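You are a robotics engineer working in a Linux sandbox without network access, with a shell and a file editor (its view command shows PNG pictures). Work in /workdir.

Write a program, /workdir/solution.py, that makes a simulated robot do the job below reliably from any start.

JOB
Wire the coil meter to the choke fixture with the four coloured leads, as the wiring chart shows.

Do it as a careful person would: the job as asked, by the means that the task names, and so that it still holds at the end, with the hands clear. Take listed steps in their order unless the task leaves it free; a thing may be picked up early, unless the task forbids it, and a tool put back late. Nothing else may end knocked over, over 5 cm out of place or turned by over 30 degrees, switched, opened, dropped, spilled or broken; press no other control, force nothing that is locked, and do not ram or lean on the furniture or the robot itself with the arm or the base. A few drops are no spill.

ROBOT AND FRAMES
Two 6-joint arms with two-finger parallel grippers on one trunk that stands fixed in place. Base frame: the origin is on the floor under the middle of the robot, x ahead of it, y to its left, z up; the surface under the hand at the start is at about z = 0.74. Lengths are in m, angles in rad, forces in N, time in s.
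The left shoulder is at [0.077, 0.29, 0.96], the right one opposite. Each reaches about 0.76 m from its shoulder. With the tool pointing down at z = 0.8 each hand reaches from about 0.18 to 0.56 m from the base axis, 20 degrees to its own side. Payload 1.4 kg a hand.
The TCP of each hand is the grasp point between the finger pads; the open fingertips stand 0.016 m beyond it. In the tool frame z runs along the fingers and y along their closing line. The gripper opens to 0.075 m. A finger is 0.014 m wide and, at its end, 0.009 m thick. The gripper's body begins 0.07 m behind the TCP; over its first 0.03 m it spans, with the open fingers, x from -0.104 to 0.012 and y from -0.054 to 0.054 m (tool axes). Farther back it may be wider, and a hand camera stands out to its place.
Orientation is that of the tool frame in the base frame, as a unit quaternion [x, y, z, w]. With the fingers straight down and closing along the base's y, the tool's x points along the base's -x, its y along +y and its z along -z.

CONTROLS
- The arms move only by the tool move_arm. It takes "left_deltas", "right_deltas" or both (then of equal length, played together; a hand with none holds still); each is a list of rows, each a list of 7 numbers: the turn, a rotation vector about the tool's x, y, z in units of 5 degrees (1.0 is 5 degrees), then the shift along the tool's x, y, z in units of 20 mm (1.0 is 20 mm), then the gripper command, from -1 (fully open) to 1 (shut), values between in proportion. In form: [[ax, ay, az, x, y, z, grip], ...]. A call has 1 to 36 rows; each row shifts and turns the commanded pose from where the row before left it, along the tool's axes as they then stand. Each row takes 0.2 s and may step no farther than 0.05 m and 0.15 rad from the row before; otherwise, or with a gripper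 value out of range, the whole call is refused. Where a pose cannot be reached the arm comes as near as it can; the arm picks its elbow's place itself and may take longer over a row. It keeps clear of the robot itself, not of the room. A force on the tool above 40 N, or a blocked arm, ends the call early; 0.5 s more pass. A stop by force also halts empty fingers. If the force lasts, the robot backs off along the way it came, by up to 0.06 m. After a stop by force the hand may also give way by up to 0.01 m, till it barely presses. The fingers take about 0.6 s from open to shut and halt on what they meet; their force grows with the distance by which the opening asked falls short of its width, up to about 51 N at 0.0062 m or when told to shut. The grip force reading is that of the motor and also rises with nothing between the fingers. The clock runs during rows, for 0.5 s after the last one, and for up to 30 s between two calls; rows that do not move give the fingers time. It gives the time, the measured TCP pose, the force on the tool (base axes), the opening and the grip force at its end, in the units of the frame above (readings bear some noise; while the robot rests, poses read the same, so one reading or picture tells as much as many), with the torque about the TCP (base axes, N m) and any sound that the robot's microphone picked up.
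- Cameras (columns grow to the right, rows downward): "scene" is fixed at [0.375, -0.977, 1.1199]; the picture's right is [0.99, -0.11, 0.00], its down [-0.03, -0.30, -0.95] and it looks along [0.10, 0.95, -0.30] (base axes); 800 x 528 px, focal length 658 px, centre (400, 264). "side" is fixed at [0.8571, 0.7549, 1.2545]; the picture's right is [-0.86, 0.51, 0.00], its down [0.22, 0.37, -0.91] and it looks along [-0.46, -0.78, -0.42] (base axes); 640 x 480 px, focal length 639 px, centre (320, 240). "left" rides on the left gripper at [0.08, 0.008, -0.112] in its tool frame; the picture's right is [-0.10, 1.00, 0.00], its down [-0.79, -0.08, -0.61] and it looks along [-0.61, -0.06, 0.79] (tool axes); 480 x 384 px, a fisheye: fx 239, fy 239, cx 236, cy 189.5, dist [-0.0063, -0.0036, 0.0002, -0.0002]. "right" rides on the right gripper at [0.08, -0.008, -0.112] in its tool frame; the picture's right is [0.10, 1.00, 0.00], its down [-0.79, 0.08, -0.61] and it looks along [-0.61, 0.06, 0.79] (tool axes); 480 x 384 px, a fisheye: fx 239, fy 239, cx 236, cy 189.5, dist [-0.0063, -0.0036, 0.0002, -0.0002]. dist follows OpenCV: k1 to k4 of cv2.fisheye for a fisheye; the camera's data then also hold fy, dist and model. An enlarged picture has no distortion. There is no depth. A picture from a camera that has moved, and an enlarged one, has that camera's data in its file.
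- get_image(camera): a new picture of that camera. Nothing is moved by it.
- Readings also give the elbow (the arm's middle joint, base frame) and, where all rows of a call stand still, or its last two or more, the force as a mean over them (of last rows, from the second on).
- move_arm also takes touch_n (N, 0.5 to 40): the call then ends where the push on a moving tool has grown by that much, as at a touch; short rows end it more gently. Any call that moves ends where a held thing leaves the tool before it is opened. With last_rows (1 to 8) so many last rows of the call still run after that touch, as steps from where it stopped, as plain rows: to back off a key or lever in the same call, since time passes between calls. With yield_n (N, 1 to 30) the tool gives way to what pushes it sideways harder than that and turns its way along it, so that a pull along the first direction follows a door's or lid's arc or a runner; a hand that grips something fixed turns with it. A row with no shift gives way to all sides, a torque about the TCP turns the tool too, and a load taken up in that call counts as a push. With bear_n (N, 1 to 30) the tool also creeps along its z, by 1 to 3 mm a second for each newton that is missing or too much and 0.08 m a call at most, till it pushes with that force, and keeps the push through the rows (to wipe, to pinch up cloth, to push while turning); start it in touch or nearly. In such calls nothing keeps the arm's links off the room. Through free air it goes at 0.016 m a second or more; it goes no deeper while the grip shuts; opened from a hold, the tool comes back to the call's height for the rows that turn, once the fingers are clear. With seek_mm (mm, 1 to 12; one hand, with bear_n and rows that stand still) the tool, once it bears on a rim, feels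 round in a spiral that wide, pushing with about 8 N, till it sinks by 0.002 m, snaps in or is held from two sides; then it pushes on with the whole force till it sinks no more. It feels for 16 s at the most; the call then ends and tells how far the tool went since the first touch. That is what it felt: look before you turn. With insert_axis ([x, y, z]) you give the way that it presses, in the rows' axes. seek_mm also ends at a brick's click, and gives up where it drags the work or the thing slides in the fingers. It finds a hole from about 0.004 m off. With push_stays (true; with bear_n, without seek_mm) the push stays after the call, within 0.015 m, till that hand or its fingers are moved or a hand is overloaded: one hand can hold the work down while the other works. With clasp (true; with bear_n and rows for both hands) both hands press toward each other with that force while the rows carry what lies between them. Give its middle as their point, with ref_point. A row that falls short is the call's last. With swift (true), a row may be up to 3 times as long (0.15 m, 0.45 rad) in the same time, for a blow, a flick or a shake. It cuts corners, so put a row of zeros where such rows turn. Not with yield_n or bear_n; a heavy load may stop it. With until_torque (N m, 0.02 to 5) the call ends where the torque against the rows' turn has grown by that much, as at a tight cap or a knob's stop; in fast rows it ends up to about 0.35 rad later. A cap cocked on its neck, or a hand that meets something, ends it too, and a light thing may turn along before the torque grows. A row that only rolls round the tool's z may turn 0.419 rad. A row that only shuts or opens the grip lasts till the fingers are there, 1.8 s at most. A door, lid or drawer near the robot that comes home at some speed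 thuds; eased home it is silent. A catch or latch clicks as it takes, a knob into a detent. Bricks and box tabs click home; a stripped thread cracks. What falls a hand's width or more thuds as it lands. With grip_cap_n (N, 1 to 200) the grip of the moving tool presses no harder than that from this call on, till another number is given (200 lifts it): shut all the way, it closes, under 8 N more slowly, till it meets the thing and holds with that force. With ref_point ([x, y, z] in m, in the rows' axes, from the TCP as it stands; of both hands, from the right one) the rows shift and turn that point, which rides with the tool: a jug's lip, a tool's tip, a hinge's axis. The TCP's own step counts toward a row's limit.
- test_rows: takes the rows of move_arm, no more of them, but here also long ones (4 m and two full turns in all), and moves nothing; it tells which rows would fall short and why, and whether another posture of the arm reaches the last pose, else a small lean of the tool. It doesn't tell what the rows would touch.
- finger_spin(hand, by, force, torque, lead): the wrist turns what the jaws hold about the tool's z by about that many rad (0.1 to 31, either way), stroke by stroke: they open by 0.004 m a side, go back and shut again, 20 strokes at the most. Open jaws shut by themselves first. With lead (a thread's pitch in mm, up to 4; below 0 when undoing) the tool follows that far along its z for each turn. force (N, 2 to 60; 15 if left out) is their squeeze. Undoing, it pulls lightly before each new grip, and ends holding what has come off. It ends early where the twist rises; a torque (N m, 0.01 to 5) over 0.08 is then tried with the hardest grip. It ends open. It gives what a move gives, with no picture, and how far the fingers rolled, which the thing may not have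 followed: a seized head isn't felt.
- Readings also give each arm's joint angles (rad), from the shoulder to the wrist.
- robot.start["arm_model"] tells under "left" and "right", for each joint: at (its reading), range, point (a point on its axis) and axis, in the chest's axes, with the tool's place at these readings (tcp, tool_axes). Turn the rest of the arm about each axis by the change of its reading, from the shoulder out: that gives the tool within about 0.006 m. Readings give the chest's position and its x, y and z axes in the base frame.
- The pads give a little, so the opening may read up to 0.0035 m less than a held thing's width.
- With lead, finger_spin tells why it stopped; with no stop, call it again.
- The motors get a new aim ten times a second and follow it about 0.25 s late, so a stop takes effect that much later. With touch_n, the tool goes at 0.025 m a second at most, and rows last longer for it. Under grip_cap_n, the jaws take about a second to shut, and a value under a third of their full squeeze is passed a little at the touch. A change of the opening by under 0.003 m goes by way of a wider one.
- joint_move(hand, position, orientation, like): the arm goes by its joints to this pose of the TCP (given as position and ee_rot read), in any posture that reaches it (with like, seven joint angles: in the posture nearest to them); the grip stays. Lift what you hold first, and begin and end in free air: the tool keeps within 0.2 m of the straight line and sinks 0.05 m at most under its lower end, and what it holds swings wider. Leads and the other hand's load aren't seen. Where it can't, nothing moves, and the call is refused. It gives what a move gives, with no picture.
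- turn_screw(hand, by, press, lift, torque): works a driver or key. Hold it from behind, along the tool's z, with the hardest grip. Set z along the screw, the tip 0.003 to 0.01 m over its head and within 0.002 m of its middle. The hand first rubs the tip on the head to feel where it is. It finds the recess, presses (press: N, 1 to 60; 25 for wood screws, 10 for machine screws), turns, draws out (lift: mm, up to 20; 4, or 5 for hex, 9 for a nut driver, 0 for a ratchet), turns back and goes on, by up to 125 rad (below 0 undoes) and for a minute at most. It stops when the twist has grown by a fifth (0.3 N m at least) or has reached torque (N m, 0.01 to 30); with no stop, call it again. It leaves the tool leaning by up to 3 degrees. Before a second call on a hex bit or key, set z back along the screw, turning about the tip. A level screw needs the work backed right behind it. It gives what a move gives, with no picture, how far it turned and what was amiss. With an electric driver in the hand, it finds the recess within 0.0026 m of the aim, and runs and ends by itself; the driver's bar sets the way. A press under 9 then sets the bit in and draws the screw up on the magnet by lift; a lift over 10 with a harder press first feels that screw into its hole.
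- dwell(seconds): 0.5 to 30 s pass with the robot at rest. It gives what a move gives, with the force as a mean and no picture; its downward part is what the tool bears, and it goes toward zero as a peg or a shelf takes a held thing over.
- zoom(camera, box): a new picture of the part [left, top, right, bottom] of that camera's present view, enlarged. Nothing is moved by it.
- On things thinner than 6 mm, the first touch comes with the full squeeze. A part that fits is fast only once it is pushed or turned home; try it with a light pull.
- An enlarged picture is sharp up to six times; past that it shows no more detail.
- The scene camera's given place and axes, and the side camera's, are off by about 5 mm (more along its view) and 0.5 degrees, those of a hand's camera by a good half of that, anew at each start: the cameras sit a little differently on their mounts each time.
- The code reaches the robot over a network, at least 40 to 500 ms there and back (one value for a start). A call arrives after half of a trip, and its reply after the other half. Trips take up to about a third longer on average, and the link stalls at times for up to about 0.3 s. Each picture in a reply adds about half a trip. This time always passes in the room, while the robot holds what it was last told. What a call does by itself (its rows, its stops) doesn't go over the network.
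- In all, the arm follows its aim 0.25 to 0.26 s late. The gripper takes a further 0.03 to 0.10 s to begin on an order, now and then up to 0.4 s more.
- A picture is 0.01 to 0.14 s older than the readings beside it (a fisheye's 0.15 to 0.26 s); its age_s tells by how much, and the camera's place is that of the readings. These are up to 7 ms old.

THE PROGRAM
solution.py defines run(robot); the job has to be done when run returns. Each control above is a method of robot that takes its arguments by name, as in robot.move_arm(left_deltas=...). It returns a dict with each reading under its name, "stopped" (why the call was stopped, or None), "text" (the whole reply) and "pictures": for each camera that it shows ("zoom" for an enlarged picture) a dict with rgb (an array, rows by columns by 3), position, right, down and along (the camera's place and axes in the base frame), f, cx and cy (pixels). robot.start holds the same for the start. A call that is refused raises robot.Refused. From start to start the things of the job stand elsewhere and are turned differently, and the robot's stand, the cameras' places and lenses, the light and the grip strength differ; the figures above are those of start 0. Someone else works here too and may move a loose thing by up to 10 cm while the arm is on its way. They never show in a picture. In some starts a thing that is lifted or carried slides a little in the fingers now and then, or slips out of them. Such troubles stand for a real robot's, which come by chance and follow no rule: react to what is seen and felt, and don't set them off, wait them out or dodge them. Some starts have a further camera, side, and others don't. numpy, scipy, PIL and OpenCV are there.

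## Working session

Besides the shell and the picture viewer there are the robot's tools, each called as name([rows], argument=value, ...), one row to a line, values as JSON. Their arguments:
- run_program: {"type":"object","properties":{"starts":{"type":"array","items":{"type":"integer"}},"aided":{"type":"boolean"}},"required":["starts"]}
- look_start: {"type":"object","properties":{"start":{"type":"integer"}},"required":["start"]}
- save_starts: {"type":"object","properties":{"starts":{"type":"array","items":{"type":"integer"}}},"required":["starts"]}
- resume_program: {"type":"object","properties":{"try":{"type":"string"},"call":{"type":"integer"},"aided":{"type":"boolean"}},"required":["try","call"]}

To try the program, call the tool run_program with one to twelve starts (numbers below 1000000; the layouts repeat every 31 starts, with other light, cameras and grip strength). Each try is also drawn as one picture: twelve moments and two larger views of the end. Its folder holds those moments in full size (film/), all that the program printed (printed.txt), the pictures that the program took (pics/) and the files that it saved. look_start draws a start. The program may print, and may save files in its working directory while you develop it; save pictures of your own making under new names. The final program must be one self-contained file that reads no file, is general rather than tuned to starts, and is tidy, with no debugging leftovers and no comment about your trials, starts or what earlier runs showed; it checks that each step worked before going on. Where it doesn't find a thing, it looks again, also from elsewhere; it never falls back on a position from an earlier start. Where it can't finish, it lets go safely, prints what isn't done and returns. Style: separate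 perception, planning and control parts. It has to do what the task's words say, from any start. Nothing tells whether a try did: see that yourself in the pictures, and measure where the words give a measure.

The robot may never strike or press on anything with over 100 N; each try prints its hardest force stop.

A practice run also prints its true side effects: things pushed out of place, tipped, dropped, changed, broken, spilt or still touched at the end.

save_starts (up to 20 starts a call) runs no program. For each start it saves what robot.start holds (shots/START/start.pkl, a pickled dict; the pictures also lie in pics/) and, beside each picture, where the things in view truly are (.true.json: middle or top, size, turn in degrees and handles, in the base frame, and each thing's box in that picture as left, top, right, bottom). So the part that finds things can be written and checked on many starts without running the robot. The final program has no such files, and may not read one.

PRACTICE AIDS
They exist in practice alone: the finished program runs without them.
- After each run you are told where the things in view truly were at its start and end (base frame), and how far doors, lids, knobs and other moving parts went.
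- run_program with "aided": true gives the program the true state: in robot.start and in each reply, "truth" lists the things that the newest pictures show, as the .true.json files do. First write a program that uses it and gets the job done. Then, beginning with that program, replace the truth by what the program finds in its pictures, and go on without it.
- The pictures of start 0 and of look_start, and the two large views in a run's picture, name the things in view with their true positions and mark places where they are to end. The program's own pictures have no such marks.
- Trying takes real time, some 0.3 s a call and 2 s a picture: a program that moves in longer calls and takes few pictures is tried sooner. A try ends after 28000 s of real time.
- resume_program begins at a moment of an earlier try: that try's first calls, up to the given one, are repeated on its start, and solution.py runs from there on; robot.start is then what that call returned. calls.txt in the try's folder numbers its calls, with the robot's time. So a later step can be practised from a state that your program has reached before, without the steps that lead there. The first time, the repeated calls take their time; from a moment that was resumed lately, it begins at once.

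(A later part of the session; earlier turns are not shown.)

View /workdir/runs/028_start51/film.png

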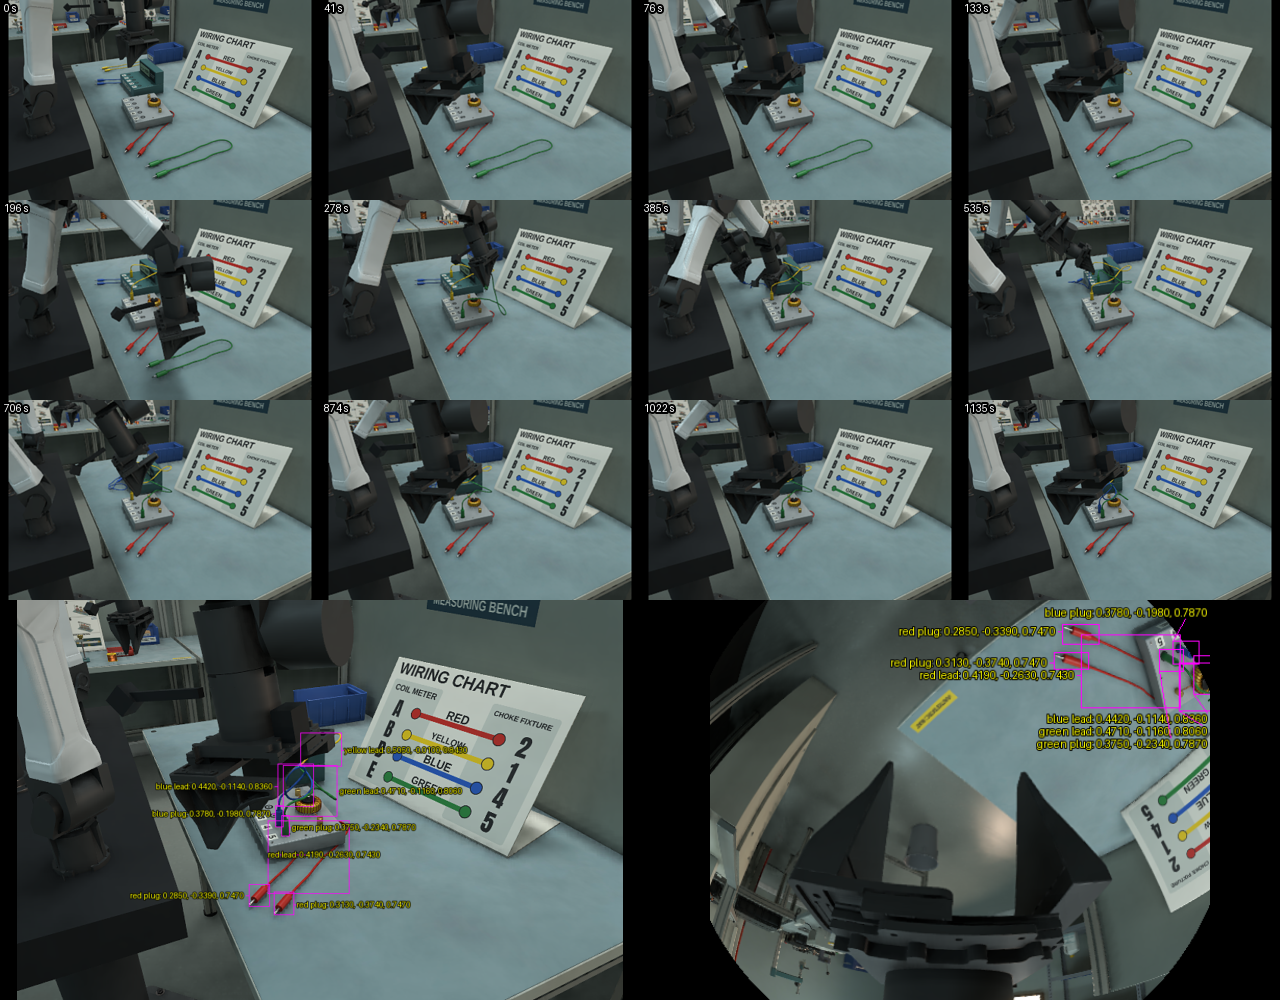

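```bash
cd /workdir; ls; wc -l src/*; ls runs | tail -30; df -h /workdir /tmp | cat
```

```text
pics
runs
shots
solution.py
src
start0
tmp
    98 src/p00_head.py
    63 src/p05_chain.py
   150 src/p10_view.py
   253 src/p20_panels.py
   307 src/p30_plugs.py
    83 src/p40_chart.py
    68 src/p45_estimate.py
   179 src/p50_room.py
   247 src/p55_grips.py
   212 src/p60_hand.py
   296 src/p70_cell.py
   315 src/p75_handling.py
   228 src/p80_job.py
    79 src/p90_dev.py
  2578 total
022_start7
022_start9
023_start1
023_start14
023_start18
023_start20
023_start24
023_start3
023_start4
023_start5
024_start1
024_start14
024_start18
024_start20
024_start24
024_start4
024_start5
025_start0
025_start14
025_start2
025_start24
025_start3
025_start6
026_start32
026_start34
026_start40
026_start45
026_start51
026_start55
028_start51
Filesystem      Size  Used Avail Use% Mounted on
/dev/vda        252G  2.0G   80G   3% /
/dev/vda        252G  2.0G   80G   3% /
```

```bash
cd /workdir; cat src/p80_job.py src/p90_dev.py
```

```text
# ======================================================================
# Control: the job
# ======================================================================

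class Job:
    """The steps of the job."""

    def __init__(self, cell):
        self.cell = cell
        self.failed, self.used, self.misses = [], [], 0
        self.middle = np.mean([cell.estimate.box(kind).p[1] for kind in KINDS])
        self.homes = {colour: np.mean([track.pose.p[1] for track in cell.lying[colour]] or [self.middle])
                      for colour in COLOURS}
        self.order = sorted(COLOURS, key=self.rank)

    def rank(self, colour):
        """Free leads go from the outside in, and leave room for caught ones, whose side goes first."""
        aside = self.homes[colour] - self.middle
        side_waits = not any(aside * (self.homes[other] - self.middle) > 0 for other in self.cell.caught)
        return (side_waits, 1, abs(aside)) if colour in self.cell.caught else (side_waits, 0, -abs(aside))

    def boxes_for(self, colour):
        """The boxes, the one nearer to where a lead first lay first."""
        return sorted(KINDS, key=lambda kind: abs(self.cell.estimate.box(kind).p[1] - self.homes[colour]))

    def hands_for(self, colour):
        """The hands, the one on the side where a lead first lay first."""
        return sorted(self.cell.hands, key=lambda hand: hand.sign * (self.middle - self.homes[colour]))

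    def undone(self):
        return [(colour, kind) for colour in self.order for kind in self.boxes_for(colour)
                if self.cell.standing.get((colour, kind), 1) > SEATED_GAP]

    def errand(self, colour, kind):
        cell = self.cell
        return Errand(cell.socket(colour, kind), cell.mate(colour, kind), cell.cables[colour], self.used, cell.bench)

    def untried(self, picks):
        """The first of some picks that has not failed before; or None."""
        return next((pick for pick in picks if not any(
            (pick.arm, pick.grip) == (old.arm, old.grip)
            and np.linalg.norm(pick.track.pose.p - old.track.pose.p) < 0.012 for old in self.failed)), None)

    def take(self, colour, picks):
        """Grip a plug by the first untried one of some picks: that pick, and its handling if it worked."""
        pick = self.untried(picks)
        if pick is None:
            return None, None
        note("PICK", colour, pick.arm.side, pick.track.pose.p, heading(pick.track.pose.R[:, 2]) * 57.3, round(pick.grip.tilt * 57.3), "rev" * pick.grip.reversed, "regrip" * pick.regrip, pick.spot and (pick.spot.p, heading(pick.spot.R[:, 2]) * 57.3), truth(colour))  # DEV
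        handling = Handling(self.cell, pick.arm, colour)
        if handling.take_cable(pick.track.pose, pick.grip) if pick.length else handling.take(pick.track, pick.grip):
            self.misses = 0
            return pick, handling
        self.failed.append(pick)
        self.misses += 1
        return pick, None

    def draw_out(self, colour, kind, tracks):
        """Lift a lead clear of what holds it, and lay it out in the open; False if there is no way to try."""
        cell, errand, anchor = self.cell, self.errand(colour, kind), self.cell.caught.get(colour)
        note("DRAW", colour, anchor)  # DEV
        if anchor is not None:
            tracks = sorted(tracks, key=lambda track: abs(levelled(track.pose).local(anchor)[1]))
        pick, handling = self.take(colour, hoisting_picks(self.hands_for(colour), cell.room(colour), errand, tracks))
        if handling:
            anchor = on_bench(pick.track.pose.p) if anchor is None else anchor
            if handling.hoist(anchor, errand.mate, pick.spot, pick.grip):
                cell.caught.pop(colour, None)
            elif pick.arm.snagged:
                self.failed.append(pick)
        return pick is not None

    def unplug(self, colour, kind):
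        """Pull a lead's one plugged end out again, and lay the lead out in the open."""
        cell = self.cell
        note("UNPLUG", colour, kind.name, truth(colour))  # DEV
        for hand in self.hands_for(colour):
            plugging = Plugging(cell, hand, colour, kind)
            spot = side_spot(hand, cell.room(colour), self.errand(colour, kind), PLUGGING_GRIP)
            if spot and plugging.come_to():
                if plugging.pull_out():
                    anchor = cell.caught.pop(colour, on_bench(hand.pose.p))
                    Handling(cell, hand, colour).hoist(anchor, None, spot, PLUGGING_GRIP)
                return

    def drag(self, colour, kind):
        """Bring a plug that cannot be taken into the open by its cable."""
        cell = self.cell
        for track in cell.lying[colour]:
            place = track.pose.apply([0, 0, -0.06])
            hand = next((h for h in cell.hands_near(place) if cell.go_to_see(h, place, 0.3)), None)
            if hand:
                cell.notice_leads(hand.look())
            note("DRAG", colour, track.pose.p, [(h.p, w) for h, w in cable_holds(cell.cables[colour], track.pose.p)])  # DEV
            pick, handling = self.take(colour, dragging_picks(
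                cell.hands_near(place), cell.room(colour), self.errand(colour, kind),
                cable_holds(cell.cables[colour], track.pose.p)))
            if handling:
                cell.forget(colour, track)
                return handling.drag(pick.spot, pick.grip, pick.length)

    def spread(self, colour, _, tracks):
        """Push a plug and its close neighbour apart; False if there is no way to try."""
        note("SPREAD", colour)  # DEV
        pick, handling = self.take(colour, spreading_picks(self.cell.hands, self.cell.room(colour), tracks))
        if handling:
            handling.spread()
            handling.let_go()
        return pick is not None

    def plug_in(self, handling, kind):
        """Plug in a plug held with the plugging grip, or else lay it down in a new way."""
        cell, hand, colour = self.cell, handling.hand, handling.colour
        plugging, origin = Plugging(cell, hand, colour, kind), levelled(hand.pose @ handling.held)
        self.used.append(origin)
        if not (plugging.aim_for(handling.held) and cell.carry(hand, plugging.tool_over(0.035))):
            handling.let_go()
        elif plugging.stand():
            hand.set_opening(PASSING_OPENING)
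            plugging.press_home()
        else:
            hand.glide(hand.pose.shifted(0.03 * UP))
            room = cell.room(colour)
            spots = laying_spots(room, self.errand(colour, kind), origin)
            handling.set_down(next((spot for spot in spots if can_take(hand, room, spot, PLUGGING_GRIP, 0.008)),
                                   origin), PLUGGING_GRIP)
            handling.let_go()
            cell.locate_box(kind, [hand])

    def bring(self, colour, kind, tracks):
        """Take a loose plug to its socket on a box, or a step towards that; False if there is no way to try."""
        cell, errand = self.cell, self.errand(colour, kind)
        room, box = cell.room(colour), cell.estimate.box(kind)
        pluggers = [hand for hand in cell.hands if plugging_azimuth(hand, room, box, errand.socket) is not None]
        pick, handling = self.take(colour, possible_picks(cell.hands, pluggers, room, errand, tracks))
        if handling:
            pick.arm.snagged = False
            self.used += [pick.spot] if pick.spot else []
            if pick.spot and not (handling.set_down(pick.spot, pick.grip) and pick.regrip):
                handling.let_go()
            elif pick.spot is None or handling.regrip(pick.grip):
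                self.plug_in(handling, kind)
            else:
                self.failed.append(pick._replace(track=expected(pick.spot, [0] * 3, [0, 0])))
            if pick.arm.snagged:
                culprit = cell.estimate.box(cell.box_near(pick.track.pose.p))
                cell.caught[colour] = nearest_foot(culprit, pick.track.pose.apply([0, 0, -0.1]))
        return pick is not None

    def connect(self, colour, kind):
        """Bring a loose end of a lead into its socket on a box; False if that did not come about.

        The first end goes in only once the second lies where it can be taken afterwards.
        """
        cell = self.cell
        self.failed, self.used, self.misses = [], [], 0
        for count in range(8):
            if (colour, kind) in cell.standing:
                break
            tracks, steps = cell.locate_plugs(colour), [self.bring, self.spread]
            open_ends = sum(in_the_open(cell.hands, cell.room(colour), track) for track in tracks)
            note("END", colour, kind.name, len(tracks), open_ends)  # DEV
            if colour in cell.caught or (count < 3 and cell.loose_count(colour) == 2 > open_ends):
                steps.insert(0, self.draw_out)
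            if self.misses == 2:
                steps.insert(0, self.spread)
            if not any(step(colour, kind, tracks) for step in steps):
                break
        note("NOPICK", colour, kind.name, truth(colour)) if (colour, kind) not in self.cell.standing else 0  # DEV
        return (colour, kind) in cell.standing

    def wire(self, colour):
        """Bring both ends of a lead into their sockets; where that fails, lay it out and begin again."""
        cell, kinds = self.cell, self.boxes_for(colour)
        for count in range(3):
            plugged = [kind for kind in kinds if (colour, kind) in cell.standing]
            if count and plugged:
                self.unplug(colour, plugged[0])
            elif count and not self.draw_out(colour, kinds[0], cell.locate_plugs(colour)):
                self.drag(colour, kinds[0])
            if all(self.connect(colour, kind) for kind in kinds):
                return

    def press_again(self, colour, kind):
        """Go back to a plug that stands in its socket but is not home."""
        for hand in self.cell.hands_near(self.cell.socket(colour, kind)):
            plugging = Plugging(self.cell, hand, colour, kind)
            if plugging.come_to():
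                return plugging.press_home()

    def work(self):
        """Plug everything in and inspect it, and go over what is amiss again."""
        for _ in range(4):
            for colour, kind in self.undone():
                if (colour, kind) in self.cell.standing:
                    self.press_again(colour, kind)
            for colour in self.order:
                self.wire(colour)
            for kind in KINDS:
                self.cell.inspect(kind)
            if not self.undone():
                return


def run(robot):
    robot = Recorder(robot)  # DEV
    cell, job = Cell(robot), None
    try:
        cell.survey()
        resumed(cell, robot)  # DEV
        job = Job(cell)
        dev_job(job)  # DEV
        job.work()
    except (CannotFinish, robot.Refused) as trouble:
        print("Stopped early:", trouble)
    for hand in cell.hands:
        if hand.opening == 0:
            hand.set_opening(PASSING_OPENING)
        if hand in cell.unparked:
            cell.park(hand)
    if job is None:
        print("Not done: no lead is plugged in.")
    for colour, kind in job.undone() if job else ():
        print(f"Not done: the {colour} lead is not home in socket "
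              f"{kind.sockets[cell.wiring[colour][kind]]} of the {kind.name}.")
    print("cpu", int(time.process_time()))  # DEV


import time, pickle, sys
np.set_printoptions(precision=3, suppress=True, linewidth=250)
LIMIT = 1300
RESUME = 51
STOP_AFTER = None
DEVSTATE = {"calls": 0, "truth": [], "log": None, "clock": 0}


def _short(x):
    if isinstance(x, (float, np.floating)):
        return f"{x:.3f}" if abs(x) < 2 else f"{x:.1f}"
    if isinstance(x, np.ndarray):
        return "[" + " ".join(f"{v:.3f}" if np.abs(x).max() < 1.3 else f"{v:.1f}" for v in x.ravel()) + "]"
    if isinstance(x, (list, tuple)):
        return "(" + " ".join(map(_short, x)) + ")"
    return str(x)


def note(*a):
    if DEVSTATE["log"] is None:
        DEVSTATE["log"] = open("log.txt", "w")
    print(f"#{DEVSTATE['calls']} {DEVSTATE['clock']:.0f}s", *map(_short, a), file=DEVSTATE["log"], flush=True)


def odd(reply):
    return [l for l in reply["text"].split("\n") if not l.startswith(("left_", "right_", "chest", "clock", "left joints", "right joints", "truth"))] or ""


def truth(colour):
    return [(np.array(t["centre"]), t.get("yaw"), t.get("tilt")) for t in DEVSTATE["truth"] if t["name"] == colour + " plug"]


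def record(hand, view):
    with open("views.pkl", "ab") as f:
        pickle.dump(dict(call=DEVSTATE["calls"], side=hand.side, p=view.pose.p, R=view.pose.R, reading=hand.reading, state=hand.estimate.state.copy(),
                         mount=(hand.mount.p, hand.mount.R), width=hand.width, truth=DEVSTATE["truth"]), f)


class Recorder:
    def __init__(self, robot):
        self._robot, self.start, self.Refused = robot, robot.start, robot.Refused
        self.resumed = "arm_model" not in robot.start or robot.start.get("clock", 0) > 3
        if self.resumed:
            saved = pickle.load(open(f"/workdir/shots/{RESUME}/start.pkl", "rb"))
            self.start = {**saved, **robot.dwell(seconds=0.5)}
            self.start["pictures"] = {**saved["pictures"], **{side: robot.get_image(camera=side)["pictures"][side] for side in ("left", "right")}}

    def __getattr__(self, name):
        def call(**kw):
            reply = getattr(self._robot, name)(**kw)
            DEVSTATE["calls"] += 1
            if DEVSTATE["calls"] == LIMIT:
                raise CannotFinish("dev limit")
            DEVSTATE["clock"] = reply.get("clock", DEVSTATE["clock"])
            if reply.get("pictures") and "truth" in reply:
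                DEVSTATE["truth"] = reply["truth"]
            return reply
        return call


def resumed(cell, robot):
    if robot.resumed:
        for kind in KINDS:
            for colour in COLOURS:
                cell.standing[colour, kind] = 0.004
            cell.inspect(kind)
        for colour in COLOURS:
            if cell.loose_count(colour) < 2:
                cell.caught.pop(colour, None)
            cell.remember(colour, [])
        note("standing", [(c, k.name) for c, k in cell.standing])


def dev_job(job):
    if job.cell.robot.resumed:
        job.homes = {"red": -0.3, "green": -0.4, "blue": 0.3, "yellow": 0.4}
        job.order = ["blue"]
```

```bash
cd /workdir; cat src/p75_handling.py
```

```text
# ======================================================================
# Control: taking and laying down
# ======================================================================

class Handling:
    """One hand's work with the loose plugs of one lead."""

    def __init__(self, cell, hand, colour):
        self.cell, self.hand, self.colour = cell, hand, colour
        self.held = None

    def take(self, track, grip):
        """Grip a lying plug; False if that failed."""
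        cell, hand = self.cell, self.hand
        cell.forget(self.colour, track)
        room, more = cell.room(self.colour), 2 * abs(grip.aside)
        plug = taking_pose(hand, room, track, grip, 0.001) or levelled(track.pose)
        hand.opening = more + next((
            opening for opening in (0.03, 0.024)
            if opening + more <= hand.WIDE
            and room.clearance(grip_pose(plug, grip), opening + more, room.lying + room.boxes) > 0.003), 0.019)
        cell.travel(hand, grip_pose(plug, grip, 0.04))
        return self.close_on(widened(track, [0.001, 0.005, 0.005], [0.12, 0.05]), grip, False)

    def close_on(self, track, grip, resting):
        """Set the open fingers down round a plug, guided by the camera, and shut them."""
        hand, room = self.hand, self.cell.room(self.colour)
        for step in range(7):
            view = hand.look(track.pose.p, 0.075)
            seen = sight_plug(view, self.colour, track, hand.fingers)
            plug = seen and taking_pose(hand, room, seen, grip, -0.002, 0.5)
            if plug is None:
                break
            track, pose, goal = seen, hand.pose, grip_pose(plug, grip)
            while not (step or resting or grip.aside) and hand.opening > 0.02 and leads_beside(view, plug, hand.opening):
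                hand.opening -= 0.0055
            play = hand.opening / 2 - PLUG_RADIUS - abs(grip.aside)
            above, aside, along = np.abs(plug.local(pose.p) - plug.local(goal.p))
            askew = pose.gap(goal)[1]
            note("take", resting, along * 1e3, aside * 1e3, above * 1e3, askew * 57.3, plug.p, angle_between(plug.R[:, 2], track.pose.R[:, 2]) * 57.3, truth(self.colour))  # DEV
            astride = resting and aside < play + 0.001
            if astride and aside < 0.003 and along < 0.003 + 0.001 * step and askew < 0.3:
                opening = hand.opening
                hand.ease(0)
                if hand.holds_plug and (grip.aside or hand.width < 2.1 * PLUG_RADIUS):
                    self.held = squared(pose.inverse() @ levelled(track.pose))
                    return True
                hand.set_opening(max(opening, PASSING_OPENING))
                break
            if astride:
                hand.glide(goal.shifted(0.003 * UP))
            if astride or (not resting and aside < 0.7 * play and askew < 0.1 and above < 0.025):
                resting = hand.touch_down(goal)
                rise = hand.pose.p[2] - goal.p[2]
                if rise > 0.008:
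                    break
                track, resting = track._replace(pose=track.pose.shifted(resting * rise * UP)), True
            else:
                resting = False
                if not hand.glide(goal.shifted(0.016 * UP)):
                    break
            track = widened(track, [0.0003, 0.002, 0.003], [0.08, 0.05])
        self.cell.remember(self.colour, [track])
        hand.glide(hand.pose.shifted(0.03 * UP))
        return False

    def take_cable(self, hold, grip):
        """Grip the cable where it lies on the bench; False if that failed."""
        hand = self.hand
        hand.opening = PASSING_OPENING
        self.cell.travel(hand, grip_pose(hold, grip, 0.04))
        for _ in range(2):
            hold = cable_at(hand.look(hold.p, 0.09), self.colour, hold)
            if hold is None or not hand.glide(grip_pose(hold, grip, 0.016)):
                return False
        hand.touch_down(grip_pose(hold, grip))
        hand.ease(0)
        note("CABLE", hold.p, hand.pose.p, hand.width * 1e3)  # DEV
        if hand.width < 0.002:
            self.let_go()
        return hand.opening == 0

    def drag(self, place, grip, length):
        """Lift the held cable until its plug hangs, and lay it down backwards so that the plug trails."""
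        tool = grip_pose(place, grip, 0.004)
        self.cell.carry(self.hand, tool.shifted(length * (UP + 0.6 * place.R[:, 2])), tool, height=length + 0.03)
        self.let_go(length)

    def hoist(self, anchor, mate, spot, grip):
        """Draw the held lead out from under or beside a box, and lay its plug on a spot.

        The other hand holds the far side of the box down, and feels if the box comes along.
        """
        cell, hand, tool = self.cell, self.hand, grip_pose(spot, grip)
        helper, kind = cell.other(hand), cell.box_near(anchor)
        rest = cell.hold_down(helper, kind)

        def held_back():
            helper.read(hand.reply)
            note("HELPER", (helper.pose.p - rest) * 1e3, helper.force)  # DEV
            return hand.force[2] < -MOST_PULL or np.linalg.norm(helper.pose.p - rest) > 0.025

        onward = run_in(hand, cell.room(), tool, spot.R[:, 2])
        freed = hand.carry(hoisting_path(hand, hand.pose, anchor, mate, onward), held_back, 0.06)
        if freed:
            hand.touch_down(tool)
        helper.glide(helper.pose.shifted(0.04 * UP))
        helper.opening = helper.WIDE
        self.let_go()
        cell.estimate.loosen()
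        cell.locate_box(kind, [hand])
        return freed

    def spread(self):
        """Push apart two plugs that are held side by side on the bench."""
        hand, down = self.hand, self.hand.pose
        hand.set_opening(hand.width + 0.007)
        hand.glide(down.shifted(0.02 * UP), pace=0.3)
        hand.set_opening(0)
        hand.touch_down(down.shifted(0.004 * UP))
        hand.set_opening(0.04)

    def set_down(self, spot, grip):
        """Bring the held plug down on a spot, still holding it; False if it did not get there."""
        cell, hand = self.cell, self.hand
        tool = grip_pose(spot, grip)
        if not hand.holds_plug or not cell.carry(hand, *run_in(hand, cell.room(), tool, spot.R[:, 2])):
            return False
        hand.touch_down(tool)
        return hand.holds_plug

    def let_go(self, length=0.0):
        """Open the fingers and lift them off; the plug should be this far from them towards the robot."""
        hand = self.hand
        place = on_bench(hand.pose.p) - [0.7 * length, 0, 0]
        self.cell.remember(self.colour, [expected(lying_plug(place, np.pi), [0.01] * 3, [1, 1])])
        hand.ease(max(hand.width, PASSING_OPENING))
        hand.glide(hand.pose.shifted(0.03 * UP))

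    def regrip(self, grip):
        """Change to the plugging grip on a plug just set down, keeping it between the fingers."""
        hand = self.hand
        hand.set_opening(CAGE_OPENING)
        hand.touch_down(hand.pose)
        plug = levelled(hand.pose @ held_pose(grip))
        hand.send(hand.aims([hand.nearest(grip_pose(plug, Grip(tilt), -0.001))
                             for tilt in np.linspace(grip.tilt, PLUGGING_GRIP.tilt, 8)]), pace=0.5)
        return self.close_on(expected(plug, [0.001, 0.002, 0.006], [0.1, 0.15]), PLUGGING_GRIP, True)


# ======================================================================
# Control: plugging in
# ======================================================================

class Plugging:
    """One hand's work at one socket, with the other hand's camera watching from the side."""

    def __init__(self, cell, hand, colour, kind):
        self.cell, self.hand, self.colour, self.kind = cell, hand, colour, kind
        self.watcher = cell.other(hand)
        self.azimuth = self.held = self.socket = self.watching_poses = None

    def aim_for(self, held):
        """Choose the direction from which to plug in with this grip; False if there is none."""
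        cell = self.cell
        self.held, self.socket = held, cell.socket(self.colour, self.kind)
        self.azimuth = plugging_azimuth(self.hand, cell.room(self.colour, self.kind),
                                        cell.estimate.box(self.kind), self.socket, held)
        return self.azimuth is not None

    def tool_over(self, height):
        """The tool's pose that has the pin's tip this high over the socket."""
        return upright_plug(self.socket, self.azimuth, PIN_LENGTH + height) @ self.held.inverse()

    def look(self, by_labels=False):
        """The hand's own close view of the socket, and the box in it (None if it is not there)."""
        cell, kind = self.cell, self.kind
        box = cell.estimate.box(kind)
        plate = cell.socket(self.colour, kind) + box.R @ [BOX_FRONT, 0, -kind.plate]
        view, box = cell.view_of_box(self.hand, kind, 0.42 * (plate + self.hand.pose.p) + 0.16 * box.p,
                                     0.15, by_labels)
        if box is not None:
            self.socket = cell.socket(self.colour, kind, box)
        return view, box

    def watch(self):
        """The watching hand's close view of the socket, placed in the box's frame; or None."""
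        view, box = self.cell.view_of_box(self.watcher, self.kind, self.socket + 0.015 * UP, 0.17, False)
        return box and view.placed(box.inverse() @ view.pose)

    def move_watcher(self):
        pose = next(self.watching_poses, None)
        note("watcher", pose and pose.p)  # DEV
        return pose is not None and self.cell.cross(self.watcher, pose)

    def measure_held(self, by_labels):
        """Find where the plug is in the hand, by both cameras; False if the socket is not seen.

        A plug that is held by the very fingertips need not be square between them.
        """
        hand, side_view = self.hand, self.watch()
        view, box = self.look(by_labels)
        if box is None:
            if by_labels or side_view is None:
                return False
            box, self.socket = self.cell.estimate.box(self.kind), self.cell.socket(self.colour, self.kind)
        fingers = Fingers(Pose(np.zeros(3)), hand.width)
        track = side_view and sight_plug(side_view.placed(hand.pose.inverse() @ box @ side_view.pose), self.colour,
                                         expected(self.held, [0.004, 0.0006, 0.004], [0.015, 0.25]), fingers, 0.5)
        if track is None and self.move_watcher():
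            return self.measure_held(False)
        track = track or expected(self.held, [0.0003, 0.0006, 0.003], [0.015, 0.01])
        if held_pose(PLUGGING_GRIP).local(track.pose.p)[0] < -0.003:
            track = widened(track, [0, 0.001, 0], [0.06, 0])
        track = sight_plug(view.placed(hand.mount), self.colour, track, fingers, 0.45) or track
        self.held = track.pose
        return True

    def stand(self):
        """Push the held plug into the socket until it stands there; False if that failed."""
        hand, room = self.hand, self.cell.room(self.colour, self.kind)
        self.watching_poses = itertools.islice(self.watcher.watching_poses(room, self.socket, self.azimuth), 0, 9, 3)
        self.move_watcher()
        misses, pressed, tolerance = 0, False, 0.001
        for step in range(16):
            if not hand.holds_plug or not self.measure_held(step == 0):
                return False
            plug = hand.pose @ self.held
            tip = tip_of(plug)
            height, miss = tip[2] - self.socket[2], np.linalg.norm((tip - self.socket)[:2])
            lean = angle_between(plug.R[:, 2], -UP)
            note("stand", self.colour, self.kind.name, "tip", (tip - self.socket) @ rotation(self.azimuth * UP) * 1e3, "lean", plug.R[:, 2] @ rotation(self.azimuth * UP) * 57.3, "held", held_pose(PLUGGING_GRIP).local(self.held.p) * 1e3, rotation_vector(held_pose(PLUGGING_GRIP).R.T @ self.held.R) * 57.3, truth(self.colour))  # DEV
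            if height < -0.007:
                return True
            if pressed and height > -0.003:
                misses, pressed = misses + 1, False
                hand.glide(hand.pose.shifted(0.005 * UP))
                if misses == 3:
                    return False
            elif height < -0.003 or (height < 0.006 and miss < tolerance and lean < 0.06):
                depth = height + PIN_LENGTH - FIRST_STOP
                stages = [(height + 0.002, 0), (height + 0.005, 1.5), (depth, 3.5), (depth + 0.002, STAND_FORCE)]
                hand.press(tip, [stage for stage in stages if stage[0] > 0], depth)
                pressed = True
            elif can_press(hand, room, self.tool_over(FIRST_STOP - PIN_LENGTH), self.socket, STAND_FORCE) \
                    or self.aim_for(self.held):
                hand.settle(self.tool_over(0.012 if height > 0.025 else 0.003))
                tolerance = min(tolerance + 0.00015, 0.002)
            else:
                return False
        return False

    def come_to(self):
        """Bring the open hand before the plug that stands in the socket; False if it cannot get there."""
        if not self.aim_for(held_pose(PLUGGING_GRIP)):
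            return False
        self.hand.opening = PASSING_OPENING
        self.cell.travel(self.hand, self.tool_over(0.01).shifted(-0.03 * bearing(self.azimuth)))
        return self.look(by_labels=True)[1] is not None

    def pull_out(self):
        """Grip the plug in the socket and draw it out; False if the hand does not get it."""
        hand = self.hand
        for _ in range(3):
            hand.glide(self.tool_over(FIRST_STOP - PIN_LENGTH))
            self.look()
            if hand.pose.gap(self.tool_over(FIRST_STOP - PIN_LENGTH))[0] < 0.002:
                break
        hand.set_opening(0)
        level, out = hand.pose.p[2], False
        for force in UNPLUG_FORCE * np.array([1, 1.2, 1.4]):
            if hand.holds_plug and not out:
                hand.press(self.socket, [(-0.002, -0.5 * force), (-0.004, -force)], hand.pose.p[2] - level - 0.022)
                out = hand.pose.p[2] > level + 0.013
                note("PULL", force, (hand.pose.p[2] - level) * 1e3, hand.force, hand.width)  # DEV
        if not (out and hand.holds_plug):
            hand.ease(PASSING_OPENING)
            hand.glide(hand.pose.shifted(0.015 * UP - 0.035 * bearing(self.azimuth)))
            self.cell.inspect(self.kind)
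            return False
        del self.cell.standing[self.colour, self.kind]
        hand.glide(hand.pose.shifted(0.03 * UP))
        return True

    def press_home(self):
        """Grip the standing plug steeply and press it until it snaps in."""
        hand, room = self.hand, self.cell.room(self.colour, self.kind)
        forces = iter((HOME_FORCE, 1.3 * HOME_FORCE, 1.6 * HOME_FORCE))
        gap, moves = FIRST_STOP, 0
        grip = homing_pose(hand, room, self.socket, self.azimuth)
        grip = grip and grip.shifted(-self.socket)
        while grip and moves < 8:
            goal = grip.shifted(self.socket)
            miss = goal.local(hand.pose.p)
            note("home", self.colour, self.kind.name, gap * 1e3, miss * 1e3, truth(self.colour))  # DEV
            if moves == 0 or abs(miss[1]) > 0.0015 or np.linalg.norm(miss) > 0.004:
                hand.glide(goal)
                moves += 1
            else:
                force = next(forces, None)
                if force is None:
                    break
                hand.set_opening(0)
                if hand.holds_plug:
                    hand.press(self.socket, [(0.5 * gap, 0.5 * force), (gap, force)], gap)
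                hand.set_opening(PASSING_OPENING)
            view, box = self.look()
            gap = box and standing_gap(view, self.colour, self.socket, hand.fingers)
            if gap is None or gap < SEATED_GAP:
                break
        hand.glide(hand.pose.shifted(0.015 * UP - 0.035 * bearing(self.azimuth)))
        note("DONE", self.colour, self.kind.name, gap and gap * 1e3, truth(self.colour))  # DEV
        self.cell.standing[self.colour, self.kind] = FIRST_STOP if gap is None else gap
```

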